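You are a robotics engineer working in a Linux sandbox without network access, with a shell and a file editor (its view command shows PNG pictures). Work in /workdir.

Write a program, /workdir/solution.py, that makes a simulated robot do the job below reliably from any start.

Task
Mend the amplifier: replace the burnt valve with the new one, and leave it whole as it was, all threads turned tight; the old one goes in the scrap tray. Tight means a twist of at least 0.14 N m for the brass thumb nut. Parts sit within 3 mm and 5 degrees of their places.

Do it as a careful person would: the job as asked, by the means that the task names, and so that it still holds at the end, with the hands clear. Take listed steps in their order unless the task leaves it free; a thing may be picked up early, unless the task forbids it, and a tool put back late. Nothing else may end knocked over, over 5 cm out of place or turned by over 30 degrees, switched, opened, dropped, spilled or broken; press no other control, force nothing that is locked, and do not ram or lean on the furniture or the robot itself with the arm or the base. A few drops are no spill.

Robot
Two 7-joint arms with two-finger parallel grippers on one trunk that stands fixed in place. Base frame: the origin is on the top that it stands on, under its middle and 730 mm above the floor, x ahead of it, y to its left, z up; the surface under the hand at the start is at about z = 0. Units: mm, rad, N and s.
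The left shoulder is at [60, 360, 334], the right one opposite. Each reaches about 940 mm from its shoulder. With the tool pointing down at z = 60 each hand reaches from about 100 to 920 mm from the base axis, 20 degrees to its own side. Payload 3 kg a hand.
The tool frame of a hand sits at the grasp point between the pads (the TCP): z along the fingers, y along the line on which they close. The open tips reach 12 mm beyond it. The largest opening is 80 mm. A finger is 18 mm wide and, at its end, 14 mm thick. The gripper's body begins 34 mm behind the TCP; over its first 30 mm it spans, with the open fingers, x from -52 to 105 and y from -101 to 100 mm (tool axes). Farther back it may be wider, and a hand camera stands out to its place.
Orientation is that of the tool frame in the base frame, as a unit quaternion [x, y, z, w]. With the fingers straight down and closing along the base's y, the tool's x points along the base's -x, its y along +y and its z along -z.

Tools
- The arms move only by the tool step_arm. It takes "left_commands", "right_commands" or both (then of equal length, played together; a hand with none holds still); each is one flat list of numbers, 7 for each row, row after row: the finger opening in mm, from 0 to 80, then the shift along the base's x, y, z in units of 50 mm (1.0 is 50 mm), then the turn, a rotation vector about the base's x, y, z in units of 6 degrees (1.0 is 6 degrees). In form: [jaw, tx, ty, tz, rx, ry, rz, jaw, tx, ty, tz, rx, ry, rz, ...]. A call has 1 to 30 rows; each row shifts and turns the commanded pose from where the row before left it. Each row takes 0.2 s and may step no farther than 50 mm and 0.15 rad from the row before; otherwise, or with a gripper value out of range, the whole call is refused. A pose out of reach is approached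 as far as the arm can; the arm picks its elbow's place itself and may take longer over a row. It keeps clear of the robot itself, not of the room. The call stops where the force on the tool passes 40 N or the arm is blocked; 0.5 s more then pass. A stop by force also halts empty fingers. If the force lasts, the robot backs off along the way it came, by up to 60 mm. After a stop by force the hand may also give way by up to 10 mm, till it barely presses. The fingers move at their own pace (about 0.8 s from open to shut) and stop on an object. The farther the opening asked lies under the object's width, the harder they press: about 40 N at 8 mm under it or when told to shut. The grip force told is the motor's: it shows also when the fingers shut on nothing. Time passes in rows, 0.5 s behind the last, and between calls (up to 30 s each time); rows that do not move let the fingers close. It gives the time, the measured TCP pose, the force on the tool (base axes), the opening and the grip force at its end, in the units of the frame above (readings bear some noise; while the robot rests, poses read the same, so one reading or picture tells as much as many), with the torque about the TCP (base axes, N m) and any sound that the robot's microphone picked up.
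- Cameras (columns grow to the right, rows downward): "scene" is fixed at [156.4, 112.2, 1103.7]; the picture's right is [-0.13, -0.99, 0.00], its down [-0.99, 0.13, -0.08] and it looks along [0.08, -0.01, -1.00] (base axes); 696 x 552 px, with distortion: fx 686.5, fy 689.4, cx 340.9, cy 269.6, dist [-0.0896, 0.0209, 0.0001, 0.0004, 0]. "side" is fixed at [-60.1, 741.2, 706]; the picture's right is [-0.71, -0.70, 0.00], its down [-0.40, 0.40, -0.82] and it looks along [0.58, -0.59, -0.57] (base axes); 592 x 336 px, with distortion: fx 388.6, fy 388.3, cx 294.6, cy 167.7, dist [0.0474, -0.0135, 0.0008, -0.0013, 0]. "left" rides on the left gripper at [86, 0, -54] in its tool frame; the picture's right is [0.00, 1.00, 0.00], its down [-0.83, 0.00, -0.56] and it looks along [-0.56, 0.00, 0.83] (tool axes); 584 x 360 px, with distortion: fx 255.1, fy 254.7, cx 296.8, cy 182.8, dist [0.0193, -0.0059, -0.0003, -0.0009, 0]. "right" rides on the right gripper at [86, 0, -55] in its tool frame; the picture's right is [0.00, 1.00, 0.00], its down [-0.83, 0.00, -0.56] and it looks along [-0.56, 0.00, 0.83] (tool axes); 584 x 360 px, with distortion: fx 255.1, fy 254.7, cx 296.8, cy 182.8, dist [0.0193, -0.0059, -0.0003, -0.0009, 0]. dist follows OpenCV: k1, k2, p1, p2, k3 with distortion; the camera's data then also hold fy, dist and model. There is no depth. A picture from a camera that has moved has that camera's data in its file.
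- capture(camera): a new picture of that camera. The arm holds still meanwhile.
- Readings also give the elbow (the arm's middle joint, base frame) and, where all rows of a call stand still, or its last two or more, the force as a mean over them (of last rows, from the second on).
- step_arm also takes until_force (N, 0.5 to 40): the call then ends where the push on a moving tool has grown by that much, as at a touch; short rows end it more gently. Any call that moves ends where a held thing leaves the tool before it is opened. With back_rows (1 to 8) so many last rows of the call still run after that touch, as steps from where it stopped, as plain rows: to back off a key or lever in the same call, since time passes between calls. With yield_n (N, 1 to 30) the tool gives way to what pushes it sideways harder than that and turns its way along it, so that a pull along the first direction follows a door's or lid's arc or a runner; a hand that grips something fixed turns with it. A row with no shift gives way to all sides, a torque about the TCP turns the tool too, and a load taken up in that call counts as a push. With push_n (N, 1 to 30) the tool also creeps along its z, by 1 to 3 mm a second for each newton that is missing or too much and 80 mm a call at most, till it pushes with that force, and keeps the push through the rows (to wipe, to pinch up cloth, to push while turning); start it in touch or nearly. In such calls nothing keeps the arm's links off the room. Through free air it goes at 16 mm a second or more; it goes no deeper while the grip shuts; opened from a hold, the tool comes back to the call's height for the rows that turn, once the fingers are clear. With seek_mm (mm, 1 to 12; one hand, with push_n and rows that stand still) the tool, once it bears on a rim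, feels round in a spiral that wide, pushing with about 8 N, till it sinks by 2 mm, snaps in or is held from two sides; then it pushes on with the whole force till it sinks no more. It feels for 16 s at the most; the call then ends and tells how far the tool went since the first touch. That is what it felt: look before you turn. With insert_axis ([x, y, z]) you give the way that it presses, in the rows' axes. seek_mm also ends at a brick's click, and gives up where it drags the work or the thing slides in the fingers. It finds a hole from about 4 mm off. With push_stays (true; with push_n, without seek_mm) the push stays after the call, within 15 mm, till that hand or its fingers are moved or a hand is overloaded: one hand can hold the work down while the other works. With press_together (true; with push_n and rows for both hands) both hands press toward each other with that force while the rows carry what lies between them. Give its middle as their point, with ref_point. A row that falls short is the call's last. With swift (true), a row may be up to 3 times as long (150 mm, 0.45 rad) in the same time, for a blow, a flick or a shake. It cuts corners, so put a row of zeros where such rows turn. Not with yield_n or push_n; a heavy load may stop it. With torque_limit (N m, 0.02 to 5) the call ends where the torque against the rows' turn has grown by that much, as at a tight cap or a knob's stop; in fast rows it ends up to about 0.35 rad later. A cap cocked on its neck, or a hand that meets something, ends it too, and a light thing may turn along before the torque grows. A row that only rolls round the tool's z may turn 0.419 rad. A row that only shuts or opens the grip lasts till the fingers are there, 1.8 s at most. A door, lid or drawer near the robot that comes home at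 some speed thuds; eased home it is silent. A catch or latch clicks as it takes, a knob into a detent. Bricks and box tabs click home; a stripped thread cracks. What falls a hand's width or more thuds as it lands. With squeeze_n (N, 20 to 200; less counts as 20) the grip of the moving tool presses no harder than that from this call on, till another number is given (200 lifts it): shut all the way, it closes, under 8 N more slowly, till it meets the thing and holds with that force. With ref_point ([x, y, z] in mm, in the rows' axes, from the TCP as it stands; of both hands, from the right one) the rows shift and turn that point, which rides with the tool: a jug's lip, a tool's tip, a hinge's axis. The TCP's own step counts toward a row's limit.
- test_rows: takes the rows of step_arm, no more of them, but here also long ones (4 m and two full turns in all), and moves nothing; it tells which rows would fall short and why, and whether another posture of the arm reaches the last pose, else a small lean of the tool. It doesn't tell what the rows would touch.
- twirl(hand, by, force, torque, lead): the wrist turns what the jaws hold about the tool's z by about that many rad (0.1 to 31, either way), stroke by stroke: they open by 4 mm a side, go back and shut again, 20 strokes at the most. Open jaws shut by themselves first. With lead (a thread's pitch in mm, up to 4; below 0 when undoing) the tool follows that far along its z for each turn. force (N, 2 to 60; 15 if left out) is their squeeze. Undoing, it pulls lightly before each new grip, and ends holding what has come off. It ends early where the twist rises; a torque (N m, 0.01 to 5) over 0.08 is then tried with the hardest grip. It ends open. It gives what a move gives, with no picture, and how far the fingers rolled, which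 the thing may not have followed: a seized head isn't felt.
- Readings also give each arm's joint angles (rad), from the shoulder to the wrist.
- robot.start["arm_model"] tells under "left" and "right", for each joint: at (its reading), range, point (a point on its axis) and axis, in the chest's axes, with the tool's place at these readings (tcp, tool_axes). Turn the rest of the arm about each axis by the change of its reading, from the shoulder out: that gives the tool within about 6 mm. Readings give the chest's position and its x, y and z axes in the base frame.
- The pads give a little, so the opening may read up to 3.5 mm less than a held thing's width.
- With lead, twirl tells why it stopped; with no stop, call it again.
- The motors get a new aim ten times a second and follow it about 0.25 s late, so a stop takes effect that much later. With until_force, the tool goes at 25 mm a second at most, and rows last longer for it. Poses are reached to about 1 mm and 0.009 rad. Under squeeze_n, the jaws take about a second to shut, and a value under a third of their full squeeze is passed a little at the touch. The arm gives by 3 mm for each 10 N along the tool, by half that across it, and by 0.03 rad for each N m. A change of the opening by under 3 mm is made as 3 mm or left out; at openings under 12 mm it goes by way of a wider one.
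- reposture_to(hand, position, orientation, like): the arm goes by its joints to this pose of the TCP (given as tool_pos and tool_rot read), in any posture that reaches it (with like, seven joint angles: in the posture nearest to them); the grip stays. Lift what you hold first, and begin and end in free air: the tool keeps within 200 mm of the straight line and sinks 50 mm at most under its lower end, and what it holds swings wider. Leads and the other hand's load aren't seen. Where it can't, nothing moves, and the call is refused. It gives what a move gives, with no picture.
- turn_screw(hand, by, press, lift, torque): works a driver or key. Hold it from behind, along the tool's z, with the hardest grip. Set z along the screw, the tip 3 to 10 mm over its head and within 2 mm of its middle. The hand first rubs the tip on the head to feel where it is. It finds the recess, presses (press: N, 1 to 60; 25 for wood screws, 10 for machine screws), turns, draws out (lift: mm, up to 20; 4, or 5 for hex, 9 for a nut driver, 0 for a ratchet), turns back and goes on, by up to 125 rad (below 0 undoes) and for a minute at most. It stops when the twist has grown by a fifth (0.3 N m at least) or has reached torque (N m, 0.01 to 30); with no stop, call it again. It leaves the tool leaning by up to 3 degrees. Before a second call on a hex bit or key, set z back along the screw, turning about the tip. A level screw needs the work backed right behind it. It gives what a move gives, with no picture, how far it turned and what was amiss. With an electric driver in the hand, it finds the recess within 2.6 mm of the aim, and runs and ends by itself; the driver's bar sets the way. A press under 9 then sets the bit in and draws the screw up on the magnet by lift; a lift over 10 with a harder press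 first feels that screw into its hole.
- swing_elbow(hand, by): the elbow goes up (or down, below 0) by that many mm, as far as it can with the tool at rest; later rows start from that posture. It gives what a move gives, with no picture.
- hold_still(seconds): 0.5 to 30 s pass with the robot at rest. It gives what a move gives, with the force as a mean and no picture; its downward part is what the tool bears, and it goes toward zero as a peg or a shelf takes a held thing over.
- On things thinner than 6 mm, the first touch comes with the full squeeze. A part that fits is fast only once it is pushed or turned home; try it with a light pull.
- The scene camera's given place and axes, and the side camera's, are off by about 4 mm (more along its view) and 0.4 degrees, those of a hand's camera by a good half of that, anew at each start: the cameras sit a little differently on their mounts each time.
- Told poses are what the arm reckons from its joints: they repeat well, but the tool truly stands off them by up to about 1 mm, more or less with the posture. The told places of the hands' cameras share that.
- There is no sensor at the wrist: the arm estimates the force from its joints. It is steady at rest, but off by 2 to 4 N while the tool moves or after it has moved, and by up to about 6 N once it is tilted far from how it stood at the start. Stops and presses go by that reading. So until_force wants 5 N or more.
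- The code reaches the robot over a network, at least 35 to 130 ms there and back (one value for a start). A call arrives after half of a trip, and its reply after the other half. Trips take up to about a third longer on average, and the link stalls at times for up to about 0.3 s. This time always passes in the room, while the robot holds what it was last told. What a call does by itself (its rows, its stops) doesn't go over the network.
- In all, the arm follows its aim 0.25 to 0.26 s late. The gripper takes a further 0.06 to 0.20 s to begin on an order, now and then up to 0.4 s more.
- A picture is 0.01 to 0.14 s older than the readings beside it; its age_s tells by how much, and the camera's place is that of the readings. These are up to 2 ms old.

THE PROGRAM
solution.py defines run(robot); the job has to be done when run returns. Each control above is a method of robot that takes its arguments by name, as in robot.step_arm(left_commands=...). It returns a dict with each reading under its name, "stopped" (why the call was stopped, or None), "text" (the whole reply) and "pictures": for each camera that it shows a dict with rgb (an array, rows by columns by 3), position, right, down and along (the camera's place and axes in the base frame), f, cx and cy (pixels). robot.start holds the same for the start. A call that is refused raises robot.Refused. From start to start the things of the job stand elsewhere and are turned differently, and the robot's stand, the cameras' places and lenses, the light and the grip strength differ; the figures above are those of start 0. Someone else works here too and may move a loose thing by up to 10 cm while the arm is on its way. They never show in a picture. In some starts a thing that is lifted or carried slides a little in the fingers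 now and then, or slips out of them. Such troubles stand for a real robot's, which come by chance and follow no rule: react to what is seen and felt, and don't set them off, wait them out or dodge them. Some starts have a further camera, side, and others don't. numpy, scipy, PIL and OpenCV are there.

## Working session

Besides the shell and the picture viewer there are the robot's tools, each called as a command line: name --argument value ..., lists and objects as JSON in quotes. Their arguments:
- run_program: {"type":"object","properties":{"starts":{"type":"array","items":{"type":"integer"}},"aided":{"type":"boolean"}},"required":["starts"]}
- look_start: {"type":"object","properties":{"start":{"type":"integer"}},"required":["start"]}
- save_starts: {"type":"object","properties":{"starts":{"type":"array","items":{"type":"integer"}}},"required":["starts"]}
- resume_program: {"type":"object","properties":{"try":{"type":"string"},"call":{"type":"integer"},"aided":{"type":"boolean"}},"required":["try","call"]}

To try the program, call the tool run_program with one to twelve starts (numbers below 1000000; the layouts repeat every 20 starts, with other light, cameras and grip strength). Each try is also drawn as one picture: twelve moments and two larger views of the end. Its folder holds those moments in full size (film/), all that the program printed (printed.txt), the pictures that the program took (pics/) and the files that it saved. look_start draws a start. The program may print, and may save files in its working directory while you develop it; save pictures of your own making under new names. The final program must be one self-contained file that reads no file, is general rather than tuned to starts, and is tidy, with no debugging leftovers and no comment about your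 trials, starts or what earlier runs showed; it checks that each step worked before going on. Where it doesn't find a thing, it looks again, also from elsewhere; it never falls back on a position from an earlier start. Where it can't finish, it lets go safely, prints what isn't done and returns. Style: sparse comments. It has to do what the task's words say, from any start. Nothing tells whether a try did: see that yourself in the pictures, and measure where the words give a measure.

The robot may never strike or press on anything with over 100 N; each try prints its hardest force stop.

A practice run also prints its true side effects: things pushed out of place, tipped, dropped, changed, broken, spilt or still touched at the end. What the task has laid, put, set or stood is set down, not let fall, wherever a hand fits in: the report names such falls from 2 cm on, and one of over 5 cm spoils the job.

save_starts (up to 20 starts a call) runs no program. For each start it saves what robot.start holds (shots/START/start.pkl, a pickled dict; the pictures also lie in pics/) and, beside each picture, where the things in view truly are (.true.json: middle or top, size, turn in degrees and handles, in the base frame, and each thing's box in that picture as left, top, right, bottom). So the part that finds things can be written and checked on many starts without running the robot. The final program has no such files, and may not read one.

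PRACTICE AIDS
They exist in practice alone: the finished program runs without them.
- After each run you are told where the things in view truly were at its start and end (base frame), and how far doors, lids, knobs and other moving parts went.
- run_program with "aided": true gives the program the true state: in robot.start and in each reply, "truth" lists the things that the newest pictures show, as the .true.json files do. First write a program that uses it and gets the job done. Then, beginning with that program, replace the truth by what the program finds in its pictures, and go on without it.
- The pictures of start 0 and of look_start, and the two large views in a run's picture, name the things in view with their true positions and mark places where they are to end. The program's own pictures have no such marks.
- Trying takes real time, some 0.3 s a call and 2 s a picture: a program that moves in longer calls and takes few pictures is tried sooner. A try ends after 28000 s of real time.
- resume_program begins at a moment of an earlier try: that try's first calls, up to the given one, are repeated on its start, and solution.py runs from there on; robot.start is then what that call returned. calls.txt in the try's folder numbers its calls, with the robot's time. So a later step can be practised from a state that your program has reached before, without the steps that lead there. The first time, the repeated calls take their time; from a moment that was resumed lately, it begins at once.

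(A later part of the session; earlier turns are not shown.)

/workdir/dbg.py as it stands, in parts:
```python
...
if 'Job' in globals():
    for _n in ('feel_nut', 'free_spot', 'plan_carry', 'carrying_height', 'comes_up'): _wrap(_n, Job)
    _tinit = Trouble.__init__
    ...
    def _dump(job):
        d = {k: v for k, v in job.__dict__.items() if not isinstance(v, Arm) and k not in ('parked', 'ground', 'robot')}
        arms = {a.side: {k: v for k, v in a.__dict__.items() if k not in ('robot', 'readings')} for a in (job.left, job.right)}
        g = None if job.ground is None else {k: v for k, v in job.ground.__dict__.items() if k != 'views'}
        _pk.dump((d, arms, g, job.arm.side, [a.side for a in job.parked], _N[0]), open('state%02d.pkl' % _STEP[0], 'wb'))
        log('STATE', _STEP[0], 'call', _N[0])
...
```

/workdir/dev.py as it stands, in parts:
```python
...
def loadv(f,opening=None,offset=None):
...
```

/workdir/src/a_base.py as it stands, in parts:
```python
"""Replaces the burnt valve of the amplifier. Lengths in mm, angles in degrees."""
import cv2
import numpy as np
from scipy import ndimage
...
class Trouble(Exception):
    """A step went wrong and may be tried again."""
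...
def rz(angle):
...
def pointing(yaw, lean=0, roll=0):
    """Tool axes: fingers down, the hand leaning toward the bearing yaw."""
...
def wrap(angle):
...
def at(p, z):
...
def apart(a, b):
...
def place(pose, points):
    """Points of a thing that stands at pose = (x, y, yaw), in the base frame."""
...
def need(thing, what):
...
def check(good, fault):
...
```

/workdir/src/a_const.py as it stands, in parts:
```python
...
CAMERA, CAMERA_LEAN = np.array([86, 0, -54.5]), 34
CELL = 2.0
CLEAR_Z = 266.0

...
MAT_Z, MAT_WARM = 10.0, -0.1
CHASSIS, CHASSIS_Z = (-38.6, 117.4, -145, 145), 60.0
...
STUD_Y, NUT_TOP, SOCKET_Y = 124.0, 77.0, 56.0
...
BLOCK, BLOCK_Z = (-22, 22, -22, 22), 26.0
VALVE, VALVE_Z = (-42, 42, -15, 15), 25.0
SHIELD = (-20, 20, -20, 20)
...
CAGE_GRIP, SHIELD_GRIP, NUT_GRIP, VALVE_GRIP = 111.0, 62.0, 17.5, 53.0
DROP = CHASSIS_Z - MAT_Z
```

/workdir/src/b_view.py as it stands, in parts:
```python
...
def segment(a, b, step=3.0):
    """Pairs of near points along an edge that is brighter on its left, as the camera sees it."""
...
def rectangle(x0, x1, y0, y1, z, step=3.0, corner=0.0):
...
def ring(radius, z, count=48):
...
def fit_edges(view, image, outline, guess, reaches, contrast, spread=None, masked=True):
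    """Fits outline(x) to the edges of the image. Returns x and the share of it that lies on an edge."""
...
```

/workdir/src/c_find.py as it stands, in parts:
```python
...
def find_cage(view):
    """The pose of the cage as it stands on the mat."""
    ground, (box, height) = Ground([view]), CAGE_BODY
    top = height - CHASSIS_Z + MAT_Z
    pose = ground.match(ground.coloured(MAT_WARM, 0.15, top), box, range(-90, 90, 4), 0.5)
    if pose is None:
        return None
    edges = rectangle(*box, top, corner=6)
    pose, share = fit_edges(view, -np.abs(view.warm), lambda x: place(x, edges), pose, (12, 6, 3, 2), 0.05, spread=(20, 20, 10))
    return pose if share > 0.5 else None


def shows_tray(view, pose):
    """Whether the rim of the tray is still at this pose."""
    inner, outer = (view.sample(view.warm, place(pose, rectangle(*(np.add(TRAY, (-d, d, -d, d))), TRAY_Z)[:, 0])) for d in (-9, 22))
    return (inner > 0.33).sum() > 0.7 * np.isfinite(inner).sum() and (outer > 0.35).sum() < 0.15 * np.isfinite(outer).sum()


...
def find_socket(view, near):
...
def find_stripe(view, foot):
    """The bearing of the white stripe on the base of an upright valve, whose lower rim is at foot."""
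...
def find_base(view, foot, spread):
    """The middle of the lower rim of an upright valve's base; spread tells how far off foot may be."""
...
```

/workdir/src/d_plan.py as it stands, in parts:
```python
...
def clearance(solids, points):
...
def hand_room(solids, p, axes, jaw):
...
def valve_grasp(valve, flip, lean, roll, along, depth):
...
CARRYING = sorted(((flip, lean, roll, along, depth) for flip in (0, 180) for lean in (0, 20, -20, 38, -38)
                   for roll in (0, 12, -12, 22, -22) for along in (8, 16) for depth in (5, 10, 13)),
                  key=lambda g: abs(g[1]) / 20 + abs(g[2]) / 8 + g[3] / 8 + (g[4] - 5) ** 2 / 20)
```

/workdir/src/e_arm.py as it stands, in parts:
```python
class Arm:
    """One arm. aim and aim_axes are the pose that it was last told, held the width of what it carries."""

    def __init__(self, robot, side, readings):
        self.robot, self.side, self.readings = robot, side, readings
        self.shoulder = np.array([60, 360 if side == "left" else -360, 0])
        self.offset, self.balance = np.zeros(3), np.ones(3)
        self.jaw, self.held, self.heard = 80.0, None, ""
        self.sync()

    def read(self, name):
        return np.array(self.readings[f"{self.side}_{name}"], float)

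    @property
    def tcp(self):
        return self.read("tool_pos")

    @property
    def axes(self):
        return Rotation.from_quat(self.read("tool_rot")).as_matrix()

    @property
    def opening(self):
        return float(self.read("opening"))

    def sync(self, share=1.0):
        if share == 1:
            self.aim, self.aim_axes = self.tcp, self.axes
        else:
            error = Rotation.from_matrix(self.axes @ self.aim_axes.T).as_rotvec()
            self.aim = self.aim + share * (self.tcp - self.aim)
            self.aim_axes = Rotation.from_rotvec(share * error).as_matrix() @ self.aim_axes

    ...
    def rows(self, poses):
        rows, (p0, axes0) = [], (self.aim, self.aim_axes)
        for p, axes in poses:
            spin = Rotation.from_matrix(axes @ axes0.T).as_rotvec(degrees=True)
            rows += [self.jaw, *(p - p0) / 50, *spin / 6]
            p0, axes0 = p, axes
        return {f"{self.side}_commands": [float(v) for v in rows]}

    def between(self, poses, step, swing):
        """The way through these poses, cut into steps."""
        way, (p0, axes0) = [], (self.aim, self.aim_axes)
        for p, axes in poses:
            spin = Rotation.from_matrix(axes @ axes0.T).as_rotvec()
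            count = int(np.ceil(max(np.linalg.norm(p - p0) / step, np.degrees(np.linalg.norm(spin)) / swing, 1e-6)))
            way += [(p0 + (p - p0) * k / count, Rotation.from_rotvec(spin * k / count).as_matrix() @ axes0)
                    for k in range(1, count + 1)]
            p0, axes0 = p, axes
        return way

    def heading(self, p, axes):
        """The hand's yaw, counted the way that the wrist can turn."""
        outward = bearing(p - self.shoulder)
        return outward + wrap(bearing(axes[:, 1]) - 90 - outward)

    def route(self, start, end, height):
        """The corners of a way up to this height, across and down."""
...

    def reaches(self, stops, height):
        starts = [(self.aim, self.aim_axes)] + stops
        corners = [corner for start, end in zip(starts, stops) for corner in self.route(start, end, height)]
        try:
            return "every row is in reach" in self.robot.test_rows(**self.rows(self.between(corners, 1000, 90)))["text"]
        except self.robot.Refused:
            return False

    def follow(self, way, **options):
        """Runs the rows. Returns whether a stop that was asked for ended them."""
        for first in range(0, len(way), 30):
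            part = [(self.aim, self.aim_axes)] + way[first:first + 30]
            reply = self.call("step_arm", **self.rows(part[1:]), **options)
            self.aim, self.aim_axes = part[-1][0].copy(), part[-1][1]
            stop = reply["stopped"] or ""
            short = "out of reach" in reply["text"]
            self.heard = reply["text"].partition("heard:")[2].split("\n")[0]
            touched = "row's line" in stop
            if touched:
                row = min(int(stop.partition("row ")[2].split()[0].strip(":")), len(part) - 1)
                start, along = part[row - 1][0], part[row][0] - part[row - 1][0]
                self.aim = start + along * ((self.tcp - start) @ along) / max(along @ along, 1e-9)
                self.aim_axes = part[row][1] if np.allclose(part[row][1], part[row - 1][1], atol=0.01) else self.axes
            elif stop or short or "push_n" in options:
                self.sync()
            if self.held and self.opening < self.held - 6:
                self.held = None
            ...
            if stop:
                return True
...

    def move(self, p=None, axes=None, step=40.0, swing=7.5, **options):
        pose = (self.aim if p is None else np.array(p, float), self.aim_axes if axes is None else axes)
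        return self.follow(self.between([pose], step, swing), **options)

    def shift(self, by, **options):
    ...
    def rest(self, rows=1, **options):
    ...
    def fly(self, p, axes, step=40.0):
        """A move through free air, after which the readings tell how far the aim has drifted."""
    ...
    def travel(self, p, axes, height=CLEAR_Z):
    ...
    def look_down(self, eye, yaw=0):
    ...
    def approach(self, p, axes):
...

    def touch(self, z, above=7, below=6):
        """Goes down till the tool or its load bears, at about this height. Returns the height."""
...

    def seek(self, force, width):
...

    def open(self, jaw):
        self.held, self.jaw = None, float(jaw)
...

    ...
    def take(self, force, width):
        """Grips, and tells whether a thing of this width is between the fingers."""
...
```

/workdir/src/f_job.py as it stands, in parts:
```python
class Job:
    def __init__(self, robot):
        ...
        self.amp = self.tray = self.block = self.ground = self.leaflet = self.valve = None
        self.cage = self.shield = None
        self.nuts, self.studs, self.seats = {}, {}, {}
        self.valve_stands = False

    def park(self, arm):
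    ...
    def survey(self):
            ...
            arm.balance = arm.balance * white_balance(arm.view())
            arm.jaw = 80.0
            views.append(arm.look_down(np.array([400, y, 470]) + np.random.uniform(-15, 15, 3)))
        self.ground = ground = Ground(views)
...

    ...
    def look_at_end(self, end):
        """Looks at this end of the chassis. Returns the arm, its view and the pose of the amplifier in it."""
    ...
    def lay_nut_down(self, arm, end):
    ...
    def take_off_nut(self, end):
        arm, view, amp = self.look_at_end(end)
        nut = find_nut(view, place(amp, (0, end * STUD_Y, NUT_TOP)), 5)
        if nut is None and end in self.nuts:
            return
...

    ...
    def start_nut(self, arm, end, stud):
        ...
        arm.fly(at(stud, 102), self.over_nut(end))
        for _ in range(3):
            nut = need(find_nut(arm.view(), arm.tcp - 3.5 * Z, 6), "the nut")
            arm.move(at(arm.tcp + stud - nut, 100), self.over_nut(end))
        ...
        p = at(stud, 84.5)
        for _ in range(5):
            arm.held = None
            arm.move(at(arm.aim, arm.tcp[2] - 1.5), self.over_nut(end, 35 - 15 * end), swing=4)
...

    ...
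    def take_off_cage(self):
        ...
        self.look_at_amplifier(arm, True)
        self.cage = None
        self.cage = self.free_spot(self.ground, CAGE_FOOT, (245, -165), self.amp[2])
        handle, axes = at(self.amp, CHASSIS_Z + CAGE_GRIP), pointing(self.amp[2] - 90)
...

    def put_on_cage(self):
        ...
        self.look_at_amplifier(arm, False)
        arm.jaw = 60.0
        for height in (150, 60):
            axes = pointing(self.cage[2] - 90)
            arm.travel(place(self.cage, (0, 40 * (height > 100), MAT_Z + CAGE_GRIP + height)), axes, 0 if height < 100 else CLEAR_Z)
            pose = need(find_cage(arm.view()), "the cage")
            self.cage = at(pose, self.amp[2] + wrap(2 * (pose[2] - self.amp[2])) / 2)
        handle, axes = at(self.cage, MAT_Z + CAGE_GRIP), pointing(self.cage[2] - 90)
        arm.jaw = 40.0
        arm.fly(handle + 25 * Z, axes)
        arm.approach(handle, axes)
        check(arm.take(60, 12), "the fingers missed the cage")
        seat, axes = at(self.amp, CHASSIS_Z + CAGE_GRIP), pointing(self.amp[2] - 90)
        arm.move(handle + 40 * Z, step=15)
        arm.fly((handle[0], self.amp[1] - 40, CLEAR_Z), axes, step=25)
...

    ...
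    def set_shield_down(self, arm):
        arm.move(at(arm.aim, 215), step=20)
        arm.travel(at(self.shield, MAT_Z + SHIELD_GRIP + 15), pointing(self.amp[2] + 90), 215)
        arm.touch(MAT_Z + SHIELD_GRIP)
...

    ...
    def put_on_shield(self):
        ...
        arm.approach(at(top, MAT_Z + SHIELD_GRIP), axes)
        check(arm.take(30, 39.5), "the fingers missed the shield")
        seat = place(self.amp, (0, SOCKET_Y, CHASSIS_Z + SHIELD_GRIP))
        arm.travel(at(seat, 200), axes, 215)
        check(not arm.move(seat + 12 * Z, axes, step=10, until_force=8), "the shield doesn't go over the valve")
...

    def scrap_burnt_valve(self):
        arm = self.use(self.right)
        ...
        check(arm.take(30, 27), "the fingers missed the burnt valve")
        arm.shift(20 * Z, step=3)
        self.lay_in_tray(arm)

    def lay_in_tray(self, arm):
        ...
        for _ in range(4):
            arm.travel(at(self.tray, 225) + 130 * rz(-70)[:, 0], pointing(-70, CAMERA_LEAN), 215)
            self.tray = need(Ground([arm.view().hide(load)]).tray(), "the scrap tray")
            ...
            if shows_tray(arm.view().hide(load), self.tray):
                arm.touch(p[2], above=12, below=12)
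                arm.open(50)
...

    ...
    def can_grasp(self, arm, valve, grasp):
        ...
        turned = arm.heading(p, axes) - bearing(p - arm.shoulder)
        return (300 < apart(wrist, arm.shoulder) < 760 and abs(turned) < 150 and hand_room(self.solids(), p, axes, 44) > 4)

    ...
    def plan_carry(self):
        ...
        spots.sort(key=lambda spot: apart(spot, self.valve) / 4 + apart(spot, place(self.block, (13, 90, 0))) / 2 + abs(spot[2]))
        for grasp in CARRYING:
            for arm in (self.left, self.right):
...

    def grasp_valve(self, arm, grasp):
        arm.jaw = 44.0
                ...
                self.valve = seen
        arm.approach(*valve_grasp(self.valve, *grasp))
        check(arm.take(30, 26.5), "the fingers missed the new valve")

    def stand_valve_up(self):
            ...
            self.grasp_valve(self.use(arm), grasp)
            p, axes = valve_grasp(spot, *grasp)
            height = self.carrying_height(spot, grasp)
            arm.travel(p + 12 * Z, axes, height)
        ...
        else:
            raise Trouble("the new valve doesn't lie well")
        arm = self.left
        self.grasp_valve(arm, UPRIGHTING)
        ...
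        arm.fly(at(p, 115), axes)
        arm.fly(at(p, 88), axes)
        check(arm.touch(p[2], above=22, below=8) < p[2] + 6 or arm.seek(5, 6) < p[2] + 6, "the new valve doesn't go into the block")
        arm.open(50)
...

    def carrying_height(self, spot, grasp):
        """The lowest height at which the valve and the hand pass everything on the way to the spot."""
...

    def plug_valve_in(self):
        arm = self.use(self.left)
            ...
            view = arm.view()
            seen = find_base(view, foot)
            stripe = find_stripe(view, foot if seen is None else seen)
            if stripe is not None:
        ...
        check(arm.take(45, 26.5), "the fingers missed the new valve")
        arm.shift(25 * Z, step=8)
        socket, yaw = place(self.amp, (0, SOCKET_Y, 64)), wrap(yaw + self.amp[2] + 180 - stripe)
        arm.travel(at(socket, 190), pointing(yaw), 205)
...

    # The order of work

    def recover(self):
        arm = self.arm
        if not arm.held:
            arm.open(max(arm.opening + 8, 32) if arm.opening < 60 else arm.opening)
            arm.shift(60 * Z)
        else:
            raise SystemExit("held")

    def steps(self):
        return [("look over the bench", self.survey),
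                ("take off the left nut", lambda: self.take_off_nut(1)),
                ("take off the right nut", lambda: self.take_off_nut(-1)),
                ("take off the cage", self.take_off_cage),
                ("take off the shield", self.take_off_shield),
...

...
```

View /workdir/v/m.png

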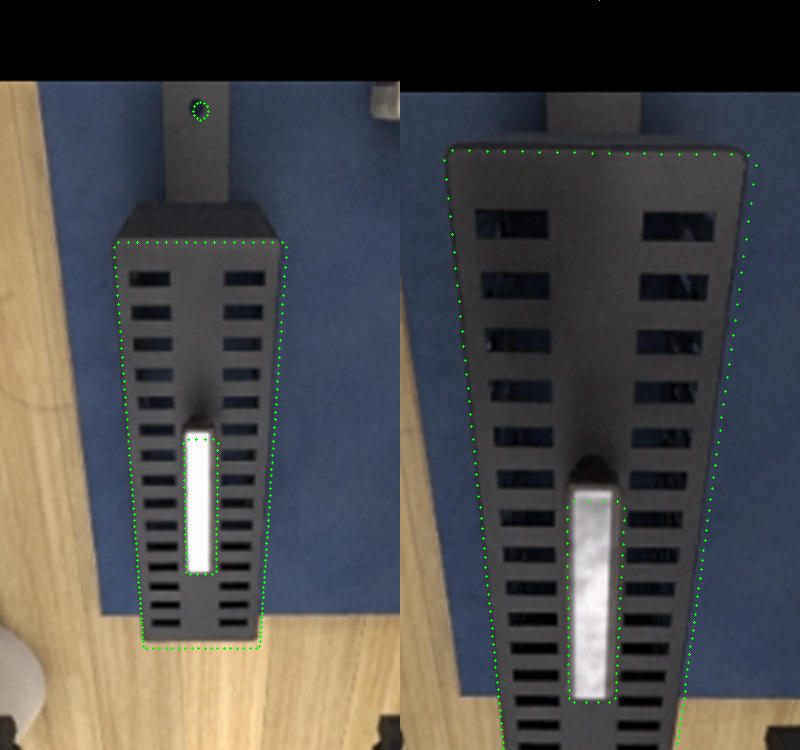

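```bash
cd /workdir && python - <<'E'
def sub(f,a,b,n=1):
    s=open(f).read()
    assert s.count(a)>=1,(f,a)
    if n==1: assert s.count(a)==1,(f,a,s.count(a))
    open(f,'w').write(s.replace(a,b))
def cut(f,a,z,b):
    s=open(f).read(); i=s.index(a); j=s.index(z,i)
    open(f,'w').write(s[:i]+b+s[j:])
C,D,E,F,K='src/c_find.py','src/d_plan.py','src/e_arm.py','src/f_job.py','src/a_const.py'
sub(K,"DROP = CHASSIS_Z - MAT_Z\n","")
sub(K,"VALVE, VALVE_Z = (-42, 42, -15, 15), 25.0","VALVE_Z = 25.0")
cut(C,"    edges = rectangle(*box, top, corner=6)","def shows_tray",'''    sides = np.concatenate([segment((27, -80, top), (27, 80, top)), segment((-27, 80, top), (-27, -80, top))])
    pose, share = fit_edges(view, -np.abs(view.warm), lambda x: place(x, sides), pose, (12, 6, 3, 2), 0.05, spread=(20, 5, 10))
    handle = rectangle(-4.4, 4.4, -31.4, 31.4, top + 20, step=1.2, corner=1)
    along, _ = fit_edges(view, view.light, lambda y: place(pose, handle + y * Y), [0], (20, 8, 3), 0.15)
    return at(place(pose, along * Y), pose[2]) if share > 0.5 else None


''')
# ways
cut(E,"    def between(self","    def heading",'')
sub(E,"class Arm:",'''def between(start, poses, step, swing):
    """The way from start through these poses, cut into steps."""
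    way, (p0, axes0) = [], start
    for p, axes in poses:
        spin = Rotation.from_matrix(axes @ axes0.T).as_rotvec()
        count = int(np.ceil(max(np.linalg.norm(p - p0) / step, np.degrees(np.linalg.norm(spin)) / swing, 1e-6)))
        way += [(p0 + (p - p0) * k / count, Rotation.from_rotvec(spin * k / count).as_matrix() @ axes0)
                for k in range(1, count + 1)]
        p0, axes0 = p, axes
    return way


class Arm:''')
sub(E,"    def sync(self","""    @property
    def pose(self):
        return self.aim, self.aim_axes

    def sync(self""")
cut(E,"    def reaches(","    def follow",'''    def reaches(self, corners):
        try:
            return "every row is in reach" in self.robot.test_rows(**self.rows(between(self.pose, corners, 90, 45)))["text"]
        except self.robot.Refused:
            return False

''')
sub(E,"self.between([pose], step, swing)","between(self.pose, [pose], step, swing)")
sub(E,"(self.aim, self.aim_axes)","self.pose",0)
sub(E,"[self.pose] * rows","[self.pose] * rows")
sub(E,"above=7, below=6","above=24, below=6")
sub(E,"for _ in range(3):\n            if not self.move(at(self.aim, z - below)","for _ in range(5):\n            if not self.move(at(self.aim, z - below)")
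sub(E,"    def open(self, jaw):",'''    def press_home(self, force):
        """Pushes the held part down, feeling for its seat if it bears on the rim. Tells whether it snapped in."""
        self.rest(6, push_n=force)
        if "snap" not in self.heard:
            self.shift(3 * Z)
            self.seek(force, 4)
        return "snap" in self.heard

    def open(self, jaw):''')
# job
sub(F,"        self.valve_stands = False\n","        self.put_down = None\n")
sub(F,"""            arm.jaw = 80.0
            views.append(arm.look_down(np.array([400, y, 470]) + np.random.uniform(-15, 15, 3)))""","""            arm.jaw = 80.0
            views.append(arm.look_down(np.array([400, y, 470]) + next(self.asides)))""")
sub(F,"        self.put_down = None\n","        self.put_down = None\n        self.asides = itertools.cycle([0 * X, 0 * X, 40 * Y, 40 * Y, -40 * X, -40 * X])\n")
sub('src/a_base.py',"import cv2\n","import itertools\n\nimport cv2\n")
cut(F,"        arm.jaw = 60.0\n        for height in (150, 60):","        handle, axes = at(self.cage, MAT_Z",'''        arm.jaw = 60.0
        for height in (150, 50):
            arm.travel(place(self.cage, (0, height / 4, MAT_Z + CAGE_GRIP + height)), pointing(self.cage[2] - 90),
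                       0 if height < 100 else CLEAR_Z)
            seen = need(find_cage(arm.view()), "the cage")
            turned = wrap(2 * (seen[2] - self.cage[2])) / 2
            if apart(seen, self.cage) > 7 or abs(turned) > 3:
                self.cage = at(seen, self.cage[2] + turned)
''')
sub(F,"arm.move(at(arm.aim, 215), step=20)\n        arm.travel(at(self.shield, MAT_Z + SHIELD_GRIP + 15), pointing(self.amp[2] + 90), 215)",
      "arm.move(at(arm.aim, CARRY_Z), step=20)\n        arm.travel(at(self.shield, MAT_Z + SHIELD_GRIP + 30), pointing(self.amp[2] + 90), CARRY_Z)")
sub(K,"CLEAR_Z = 266.0","CLEAR_Z, CARRY_Z = 266.0, 235.0")
cut(F,"        arm.travel(at(seat, 200), axes, 215)","    def scrap_burnt",'''        arm.travel(at(seat, 220), axes, CARRY_Z)
        for _ in range(3):
            check(arm.touch(seat[2], above=100) < seat[2] + 35, "the shield doesn't go over the valve")
            if arm.press_home(16):
                arm.open(56)
                return arm.shift(50 * Z)
            arm.move(at(seat, arm.aim[2] + 12), axes)
        raise Trouble("the shield doesn't snap home")

''')
sub(F,"pointing(-70, CAMERA_LEAN), 215)","pointing(-70, CAMERA_LEAN), CARRY_Z)")
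sub(F,"arm.touch(p[2], above=12, below=12)","arm.touch(p[2], above=30, below=12)")
sub(F,"300 < apart(wrist","270 < apart(wrist")
cut(F,"        for grasp in CARRYING:","    def grasp_valve",'''        arms = sorted((self.left, self.right), key=lambda arm: abs(apart(self.valve, arm.shoulder) - 530))
        for grasp, arm in itertools.product(CARRYING, arms):
            start = valve_grasp(self.valve, *grasp)
            there = arm.route(arm.pose, start, CLEAR_Z)
            if self.can_grasp(arm, self.valve, grasp) and arm.reaches(there):
                for spot in [spot for spot in spots if self.can_grasp(arm, spot, grasp)][:30:6]:
                    if arm.reaches(there + self.low_route(arm, start, valve_grasp(spot, *grasp))):
                        return arm, grasp, spot
        raise Trouble("no hand gets at the new valve")

    def low_route(self, arm, start, end):
        """The lowest route on which a lying valve and the hand pass everything."""
        solids = self.solids()
        for height in range(70, 220, 20):
            corners = arm.route(start, end, height)
            if all(hand_room(solids, p, axes, 27) > 12 and clearance(solids, ring(55, -30, 16)[:, 0] + p) > 0
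                   for p, axes in between(start, corners, 20, 10) if p[2] > height - 1):
                break
        return corners

    def lay_valve_down(self, arm, spot, grasp):
        p, axes = valve_grasp(spot, *grasp)
        for corner in self.low_route(arm, arm.pose, (p + 24 * Z, axes)):
            arm.fly(*corner, step=30)
        arm.touch(p[2])
        arm.open(44)
        arm.shift(60 * Z)

''')
cut(F,"            p, axes = valve_grasp(spot, *grasp)\n            height =","        else:\n            raise Trouble(\"the new valve doesn't lie","            self.lay_valve_down(arm, spot, grasp)\n")
cut(F,"    def carrying_height","    def plug_valve_in","")
sub(F,"        arm.approach(*valve_grasp(self.valve, *grasp))\n","        arm.approach(*valve_grasp(self.valve, *grasp))\n        self.put_down = lambda arm: self.lay_valve_down(arm, self.valve, grasp)\n")
sub(F,"""        arm.fly(at(p, 88), axes)
        check(arm.touch(p[2], above=22, below=8)""","""        check(arm.touch(p[2], above=35, below=8)""")
sub(F,"seen = find_base(view, foot)\n","seen = find_base(view, foot, (4, 4, 0.3))\n")
cut(F,"        arm.shift(25 * Z, step=8)\n        socket","    # The order of work",'''        self.put_down = lambda arm: self.stand_in_block(arm, yaw)
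        arm.shift(25 * Z, step=8)
        socket = place(self.amp, (0, SOCKET_Y, 64))
        arm.travel(at(socket, 190), pointing(wrap(yaw + self.amp[2] + 180 - stripe)), CARRY_Z - 20)
        for _ in range(3):
            view = arm.view()
            seen = find_socket(view, socket)
            foot = need(find_base(view, arm.tcp - VALVE_GRIP * Z, (0.7, 0.7, 8)), "the new valve")
            error = wrap(self.amp[2] + 180 - need(find_stripe(view, foot), "the new valve's stripe"))
            p = (socket if seen is None else seen) - rz(error) @ (foot - arm.tcp)
            arm.fly(at(p, 165), rz(error) @ arm.axes)
            arm.touch(114, above=40)
            if arm.press_home(25):
                arm.open(40)
                return arm.shift(60 * Z)
            arm.shift(20 * Z, step=4)
            arm.fly(at(socket, 190), arm.aim_axes)
        raise Trouble("the new valve doesn't go into its socket")

    def stand_in_block(self, arm, yaw):
        arm.travel(at(self.block, BLOCK_Z + VALVE_GRIP + 45), pointing(yaw), CARRY_Z - 20)
        arm.touch(BLOCK_Z + VALVE_GRIP, above=45)
        arm.seek(5, 4)
        arm.open(44)
        arm.shift(60 * Z)

''')
cut(F,"    def recover(self):","    def steps",'''    def recover(self):
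        """Sets down what the hand holds, and draws the hand back."""
        arm = self.arm
        if arm.held:
            with contextlib.suppress(Trouble):
                return self.put_down(arm)
        with contextlib.suppress(Trouble):
            if arm.held:
                arm.touch(MAT_Z + 20, above=500)
            arm.open(np.clip(arm.opening + 8, 32, 80))
            arm.shift(60 * Z)

''')
sub('src/a_base.py',"import itertools\n","import contextlib\nimport itertools\n")
sub(F,"        arm, view, amp = self.look_at_end(end)\n","        arm, view, amp = self.look_at_end(end)\n        self.put_down = lambda arm: self.lay_nut_down(arm, end)\n",0)
sub(F,"        self.cage = None\n        self.cage = self.free","        self.cage, self.put_down = None, self.set_cage_down\n        self.cage = self.free")
sub(F,"        self.shield = None\n        self.shield = self.free","        self.shield, self.put_down = None, self.set_shield_down\n        self.shield = self.free")
sub(F,"        check(arm.take(60, 12), \"the fingers missed the cage\")\n","        check(arm.take(60, 12), \"the fingers missed the cage\")\n        self.put_down = self.set_cage_down\n")
sub(F,"        check(arm.take(30, 39.5), \"the fingers missed the shield\")\n","        check(arm.take(30, 39.5), \"the fingers missed the shield\")\n        self.put_down = self.set_shield_down\n")
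sub(F,"        arm.shift(20 * Z, step=3)\n","        self.put_down = self.lay_in_tray\n        arm.shift(20 * Z, step=3)\n")
sub('dbg.py',"'carrying_height', ","")
sub('dbg.py',"k not in ('parked', 'ground', 'robot')","k not in ('parked', 'ground', 'robot', 'put_down', 'asides')")
E
grep -n "def rows" -A3 src/e_arm.py; ./build.sh dev; cat > t.py <<'E'
from dev import *
for n in ('p0340_l_put_on_cage','p0342_l_put_on_cage','p0349_l_put_on_cage','p0351_l_put_on_cage'):
    print(find_cage(loadv(f'runs/030_start17/{n}.pkl')))
E
python t.py
```

```text
62:    def rows(self, poses):
63-        rows, (p0, axes0) = [], self.pose
64-        for p, axes in poses:
65-            spin = Rotation.from_matrix(axes @ axes0.T).as_rotvec(degrees=True)
1305 solution.py
[ 242.9  -137.74    0.07]
[ 243.16 -137.38    0.03]
[ 242.95 -137.74   -0.  ]
[ 243.41 -137.9     0.01]
```

run_program --starts '[0,3,5,17,9,14]' --aided true

```text
start 0: the program ran to its end; ended at 479 s after 331 calls; force stops 0; side effects: none; picture: runs/032_start0/film.png
truly, at the start (base frame, mm): valve cage middle [352.0, 125.0, 117.0], turned -90.0 degrees; new valve middle [389.0, 397.0, 25.0], turned -123.0 degrees; output valve middle [352.0, 125.0, 93.0], turned -90.0 degrees; rectifier valve middle [352.0, 69.0, 90.0], turned -90.0 degrees; valve shield middle [352.0, 181.0, 98.0], turned -90.0 degrees; brass thumb nut middle [352.0, 249.0, 70.0], turned -90.0 degrees; brass thumb nut middle [352.0, 1.0, 70.0], turned -90.0 degrees; scrap tray top [439.0, -165.0, 14.0], turned -90.0 degrees; leaflet middle [604.0, 125.0, 143.0], turned -90.0 degrees; scrap tray middle [439.0, -165.0, 24.0], turned -90.0 degrees; amplifier chassis middle [385.0, 125.0, 66.0], turned -90.0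 degrees
truly, at the end (base frame, mm): valve cage middle [245.0, -141.0, 67.0], turned -90.0 degrees; new valve middle [430.0, 465.0, 25.0], turned -1.0 degrees; output valve middle [353.0, 125.0, 93.0], turned -90.0 degrees; rectifier valve middle [353.0, 69.0, 90.0], turned -90.0 degrees; valve shield middle [400.0, -59.0, 48.0], turned -90.0 degrees; brass thumb nut middle [384.0, 258.0, 67.0], turned 66.0 degrees; brass thumb nut middle [382.0, -8.0, 67.0], turned -90.0 degrees; burnt valve middle [432.0, -166.0, 28.0], turned -153.0 degrees; scrap tray top [439.0, -165.0, 14.0], turned -90.0 degrees
! 263 ['stand_valve_up', 'grasp_valve'] the new valve wasn't found
! 306 ['stand_valve_up', 'grasp_valve'] the left arm was stopped
! 325 ['stand_valve_up', 'grasp_valve'] the left arm was stopped
Stopped because the left arm was stopped. Not done: stand the new valve in the block; plug the new valve in; put on the shield; put on the cage; screw on the right nut; screw on the left nut

start 3: the program ran to its end; ended at 796 s after 535 calls; force stops 0; side effects: none; picture: runs/032_start3/film.png
truly, at the start (base frame, mm): valve cage middle [352.0, 25.0, 117.0], turned -90.0 degrees; new valve middle [390.0, 294.0, 25.0], turned 89.0 degrees; output valve middle [352.0, 25.0, 93.0], turned -90.0 degrees; rectifier valve middle [353.0, -31.0, 90.0], turned -90.0 degrees; valve shield middle [352.0, 81.0, 98.0], turned -90.0 degrees; brass thumb nut middle [352.0, 149.0, 70.0], turned -90.0 degrees; brass thumb nut middle [353.0, -99.0, 70.0], turned -90.0 degrees; scrap tray top [440.0, -265.0, 14.0], turned -90.0 degrees; leaflet middle [604.0, 25.0, 143.0], turned -90.0 degrees; scrap tray middle [440.0, -265.0, 24.0], turned -90.0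 degrees; amplifier chassis middle [385.0, 25.0, 66.0], turned -90.0 degrees; blue job board middle [440.0, 25.0, 13.0], turned -90.0 degrees
truly, at the end (base frame, mm): valve cage middle [346.0, 25.0, 117.0], turned -90.0 degrees; new valve middle [346.0, 81.0, 87.0], turned -90.0 degrees; output valve middle [346.0, 25.0, 93.0], turned -90.0 degrees; rectifier valve middle [347.0, -31.0, 90.0], turned -90.0 degrees; valve shield middle [346.0, 81.0, 98.0], turned -89.0 degrees; brass thumb nut middle [346.0, 149.0, 70.0], turned 174.0 degrees; brass thumb nut middle [347.0, -99.0, 70.0], turned 101.0 degrees; burnt valve middle [434.0, -269.0, 28.0], turned -153.0 degrees; scrap tray top [440.0, -265.0, 14.0], turned -90.0 degrees
! 236 ['stand_valve_up', 'check'] the left arm was stopped
! 237 ['recover', 'lay_valve_down'] a part slipped out of the hand

start 5: the program ran to its end; ended at 421 s after 304 calls; force stops 0; side effects: none; picture: runs/032_start5/film.png
truly, at the start (base frame, mm): valve cage middle [352.0, 75.0, 117.0], turned -90.0 degrees; new valve middle [255.0, 154.0, 25.0], turned 155.0 degrees; output valve middle [352.0, 75.0, 93.0], turned -90.0 degrees; rectifier valve middle [352.0, 19.0, 90.0], turned -90.0 degrees; valve shield middle [352.0, 131.0, 98.0], turned -90.0 degrees; brass thumb nut middle [352.0, 199.0, 70.0], turned -90.0 degrees; brass thumb nut middle [353.0, -49.0, 70.0], turned -90.0 degrees; scrap tray top [440.0, -215.0, 14.0], turned -90.0 degrees; leaflet middle [604.0, 75.0, 143.0], turned -90.0 degrees; amplifier chassis middle [385.0, 75.0, 66.0], turned -90.0 degrees
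truly, at the end (base frame, mm): valve cage middle [244.0, -167.0, 67.0], turned -90.0 degrees; new valve middle [432.0, 415.0, 25.0], turned -2.0 degrees; output valve middle [353.0, 75.0, 93.0], turned -90.0 degrees; rectifier valve middle [353.0, 19.0, 90.0], turned -90.0 degrees; valve shield middle [401.0, -109.0, 48.0], turned -90.0 degrees; brass thumb nut middle [382.0, 208.0, 67.0], turned -115.0 degrees; brass thumb nut middle [381.0, -59.0, 67.0], turned -91.0 degrees; burnt valve middle [432.0, -216.0, 28.0], turned -152.0 degrees; scrap tray top [440.0, -215.0, 14.0], turned -90.0 degrees
! 260 ['stand_valve_up', 'grasp_valve'] the left arm was stopped
! 279 ['stand_valve_up', 'grasp_valve'] the left arm was stopped
! 298 ['stand_valve_up', 'grasp_valve'] the left arm was stopped
Stopped because the left arm was stopped. Not done: stand the new valve in the block; plug the new valve in; put on the shield; put on the cage; screw on the right nut; screw on the left nut

start 17: the program ran to its end; ended at 704 s after 465 calls; force stops 0; side effects: none; picture: runs/032_start17/film.png
truly, at the start (base frame, mm): valve cage middle [352.0, 125.0, 117.0], turned -90.0 degrees; new valve middle [410.0, 442.0, 25.0], turned 84.0 degrees; output valve middle [352.0, 125.0, 93.0], turned -90.0 degrees; rectifier valve middle [352.0, 69.0, 90.0], turned -90.0 degrees; valve shield middle [352.0, 181.0, 98.0], turned -90.0 degrees; brass thumb nut middle [352.0, 249.0, 70.0], turned -90.0 degrees; brass thumb nut middle [352.0, 1.0, 70.0], turned -90.0 degrees; scrap tray top [439.0, -165.0, 14.0], turned -90.0 degrees; leaflet middle [604.0, 125.0, 143.0], turned -90.0 degrees; scrap tray middle [439.0, -165.0, 24.0], turned -90.0 degrees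; amplifier chassis middle [385.0, 125.0, 66.0], turned -90.0 degrees; blue job board middle [440.0, 125.0, 13.0], turned -90.0 degrees
truly, at the end (base frame, mm): valve cage middle [350.0, 128.0, 117.0], turned -91.0 degrees; new valve middle [351.0, 184.0, 87.0], turned -89.0 degrees; output valve middle [350.0, 128.0, 93.0], turned -91.0 degrees; rectifier valve middle [348.0, 72.0, 90.0], turned -91.0 degrees; valve shield middle [351.0, 184.0, 98.0], turned -92.0 degrees; brass thumb nut middle [385.0, 259.0, 67.0], turned -138.0 degrees; brass thumb nut middle [346.0, 4.0, 70.0], turned -121.0 degrees; burnt valve middle [426.0, -162.0, 28.0], turned -158.0 degrees; scrap tray top [440.0, -165.0, 14.0], turned -90.0 degrees
! 327 ['put_on_cage'] a part slipped out of the hand
! 451 ['put_on_nut', 'look_at_end'] the right arm can't reach
! 455 ['put_on_nut', 'look_at_end'] the right arm can't reach
! 459 ['put_on_nut', 'look_at_end'] the right arm can't reach
Stopped because the right arm can't reach. Not done: screw on the left nut

start 9: the program ran to its end; ended at 368 s after 268 calls; force stops 0; side effects: none; picture: runs/032_start9/film.png
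truly, at the start (base frame, mm): valve cage middle [352.0, 125.0, 117.0], turned -90.0 degrees; new valve middle [338.0, 370.0, 25.0], turned 54.0 degrees; output valve middle [352.0, 125.0, 93.0], turned -90.0 degrees; rectifier valve middle [352.0, 69.0, 90.0], turned -90.0 degrees; valve shield middle [352.0, 181.0, 98.0], turned -90.0 degrees; brass thumb nut middle [352.0, 249.0, 70.0], turned -90.0 degrees; brass thumb nut middle [352.0, 1.0, 70.0], turned -90.0 degrees; scrap tray top [439.0, -165.0, 14.0], turned -90.0 degrees; leaflet middle [604.0, 125.0, 143.0], turned -90.0 degrees; amplifier chassis middle [385.0, 125.0, 66.0], turned -90.0 degrees; blue job board middle [440.0, 125.0, 13.0], turned -90.0 degrees; scrap tray middle [439.0, -165.0, 24.0], turned -90.0 degrees
truly, at the end (base frame, mm): valve cage middle [244.0, -140.0, 67.0], turned -90.0 degrees; new valve middle [432.0, 465.0, 25.0], turned 0.0 degrees; output valve middle [353.0, 125.0, 93.0], turned -90.0 degrees; rectifier valve middle [353.0, 69.0, 90.0], turned -90.0 degrees; valve shield middle [402.0, -60.0, 48.0], turned -90.0 degrees; brass thumb nut middle [384.0, 260.0, 67.0], turned 134.0 degrees; brass thumb nut middle [384.0, -7.0, 67.0], turned -95.0 degrees; burnt valve middle [434.0, -163.0, 28.0], turned -153.0 degrees; scrap tray top [440.0, -165.0, 14.0], turned -90.0 degrees
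! 224 ['stand_valve_up', 'grasp_valve'] the left arm was stopped
! 243 ['stand_valve_up', 'grasp_valve'] the left arm was stopped
! 262 ['stand_valve_up', 'grasp_valve'] the left arm was stopped
Stopped because the left arm was stopped. Not done: stand the new valve in the block; plug the new valve in; put on the shield; put on the cage; screw on the right nut; screw on the left nut

start 14: the program ran to its end; ended at 813 s after 533 calls; force stops 0; side effects: none; picture: runs/032_start14/film.png
truly, at the start (base frame, mm): valve cage middle [352.0, 75.0, 117.0], turned -90.0 degrees; new valve middle [356.0, 353.0, 25.0], turned 150.0 degrees; output valve middle [352.0, 75.0, 93.0], turned -90.0 degrees; rectifier valve middle [352.0, 19.0, 90.0], turned -90.0 degrees; valve shield middle [352.0, 131.0, 98.0], turned -90.0 degrees; brass thumb nut middle [352.0, 199.0, 70.0], turned -90.0 degrees; brass thumb nut middle [352.0, -49.0, 70.0], turned -90.0 degrees; scrap tray top [439.0, -215.0, 14.0], turned -90.0 degrees; leaflet middle [604.0, 75.0, 143.0], turned -90.0 degrees; scrap tray middle [439.0, -215.0, 24.0], turned -90.0 degrees
truly, at the end (base frame, mm): valve cage middle [349.0, 74.0, 117.0], turned -90.0 degrees; new valve middle [348.0, 131.0, 88.0], turned -88.0 degrees; output valve middle [349.0, 75.0, 93.0], turned -90.0 degrees; rectifier valve middle [349.0, 19.0, 90.0], turned -90.0 degrees; valve shield middle [348.0, 131.0, 98.0], turned -90.0 degrees; brass thumb nut middle [348.0, 199.0, 70.0], turned -116.0 degrees; brass thumb nut middle [350.0, -49.0, 70.0], turned 72.0 degrees; burnt valve middle [438.0, -227.0, 28.0], turned -151.0 degrees; scrap tray top [440.0, -215.0, 14.0], turned -90.0 degrees
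! 211 ['stand_valve_up', 'grasp_valve'] the left arm can't reach
```

```bash
cd /workdir && grep -B4 "TROUBLE" runs/032_start9/log.txt | head -6 | cut -c1-420; echo; grep -B3 "TROUBLE" runs/032_start14/log.txt | cut -c1-420; echo;  grep -B3 -m1 "TROUBLE" runs/032_start17/log.txt | cut -c1-330;  grep -B2 -m2 "TROUBLE" runs/032_start17/log.txt | tail -3| cut -c1-500; echo; grep -B4 "TROUBLE" runs/032_start3/log.txt | cut -c1-380; grep -B4 -m1 "TROUBLE" runs/032_start0/log.txt | cut -c1-250
```

```text
222 323.7 l grasp_valve/travel/fly   at [446.  464.4 127.8] F [-3.   2.3  2.6] T [-0.18 -0.34  0.35] op 44.1 0.1 j [-2.22 -0.87  1.96  2.12  0.5   1.54 -0.66] 
223 PIC p0223_l_grasp_valve
   = find_valve [431.67 464.84   2.  ] <- ['[432.82 464.28   2.  ]']
224 325.0 l grasp_valve/travel/fly   at [445.5 465.9  73.3] F [-2.4  4.1 -0.5] T [-0.35 -0.12  0.31] op 44.1 0.0 j [-2.29 -0.96  2.07  2.1   0.57  1.46 -0.67] ['the left forearm leant on something, up to 20 N', 'stopped in row 2 (left hand): the arm was blocked (forearm on something outside); the commanded pose is now th']
!!! TROUBLE ('the left arm was stopped',) ['attempt', 'stand_valve_up', 'grasp_valve', 'travel', 'fly', 'check']
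--

210 PIC p0210_l_grasp_valve
   = find_valve [351.57 354.87 152.  ] <- ['[355.29 353.   151.  ]']
211 315.7 l grasp_valve/travel/fly   at [348.6 356.4  72.7] F [-0.1  0.4 -1.3] T [-0.16  0.17  0.11] op 43.7 0.0 j [ 1.28 -0.07 -1.43  3.03 -0.51  0.13 -0.15] ['left hand out of reach, approached as far as the arm can: row 2 (row 2: joint 4 at its end (1 is at the should']
!!! TROUBLE ("the left arm can't reach",) ['attempt', 'stand_valve_up', 'grasp_valve', 'travel', 'fly', 'check']

325 482.4 l attempt/put_on_cage/approach  {'until_force': 9} at [ 243.7 -142.1  120.8] F [ 0.6 -1.6  0.1] T [ 0.1  -0.09  0.  ] op 39.5 0.1 j [-0.81 -0.68  2.04  2.21  0.9   0.81 -0.95] 
326 483.6 l put_on_cage/take/grip  {'squeeze_n': 60} at [ 243.8 -142.1  120.8] F [ 1.8 -1.2  0.4] T [0.1  0.06 0.  ] op 11.8 45.8 j [-0.81 -0.68  2.04  2.21  0.9   0.81 -0.95] 
327 484.7 l attempt/put_on_cage   at [ 243.5 -142.4  161.5] F [ 1.8 -1.9 -0.6] T [ 0.12  0.13 -0.1 ] op 0.0 35.3 j [-0.72 -0.62  1.92  2.22  0.81  0.86 -0.89] ['stopped in row 3 (left hand): the held thing left the tool; the commanded pose is now the measured one']
!!! TROUBLE ('a part slipped out of the hand',) ['attempt', 'put_on_cage']
450 680.9 r look_at_end/travel/fly   at [353.  248.  264.8] F [-1.3 -2.4  1.9] T [0.58 0.02 0.06] op 32.1 0.1 j [ 0.76  0.94  0.93  1.12 -1.07  1.91 -0.63] 
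451 681.6 r look_at_end/travel/fly   at [353.1 247.8 265.2] F [-1.  -1.7  1.6] T [ 0.5   0.05 -0.01] op 32.1 0.0 j [ 0.76  0.93  0.92  1.13 -1.07  1.91 -0.63] ['right hand out of reach, approached as far as the arm can: row 1 (row 1: the arm would meet the other arm; sho']
!!! TROUBLE ("the right arm can't reach",) ['attempt', 'put_on_nut', 'look_at_end', 'travel', 'fly', 'check']

   = find_valve [430.09 364.22   2.  ] <- ['[431.13 364.31   1.5 ]']
234 339.8 l stand_valve_up/grasp_valve/approach  {'until_force': 9} at [442.5 364.5  27.6] F [-0.4 -0.6  0.7] T [ 0.4  -0.18 -0.17] op 44.4 0.0 j [-0.36  0.6   0.33  2.16 -0.18  1.21  0.16] 
235 341.3 l grasp_valve/take/grip  {'squeeze_n': 30} at [442.5 364.6  27.6] F [-0.2 -0.7  1. ] T [ 0.39 -0.15 -0.19] op 26.6 28.0 j [-0.36  0.6   0.33  2.16 -0.18  1.21  0.16] 
236 342.6 l attempt/stand_valve_up   at [442.9 364.4  86.5] F [ 1.1 -2.1 -0.2] T [ 0.38  0.01 -0.4 ] op 21.0 0.0 j [-0.37  0.45  0.36  2.2  -0.13  1.31  0.13] ['stopped in row 5 (left hand): the held thing left the tool; the commanded pose is now the measured one']
!!! TROUBLE ('the left arm was stopped',) ['attempt', 'stand_valve_up', 'check']
237 343.4 l recover/lay_valve_down/fly   at [443.3 364.   69.8] F [ 0.7 -1.3  1.8] T [ 0.33 -0.27 -0.26] op 0.0 33.0 j [-0.37  0.5   0.35  2.19 -0.14  1.29  0.13] 
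!!! TROUBLE ('a part slipped out of the hand',) ['attempt', 'recover', 'lay_valve_down', 'fly']
262 399.3 l grasp_valve/travel/fly   at [381.  391.4  73.5] F [ 0.8 -2.2 -0.7] T [0.25 0.06 0.13] op 43.9 0.1 j [ 1.82 -0.17 -2.08  3.03 -0.13 -0.11 -2.28] 
263 PIC p0263_l_grasp_valve
   TRUTH [('new valve', [417.0, 442.0, 25.0], -130.0, 92)]
   = find_valve None <- ['[387.87 395.95 237.  ]']
!!! TROUBLE ("the new valve wasn't found",) ['attempt', 'stand_valve_up', 'grasp_valve', 'need']
```

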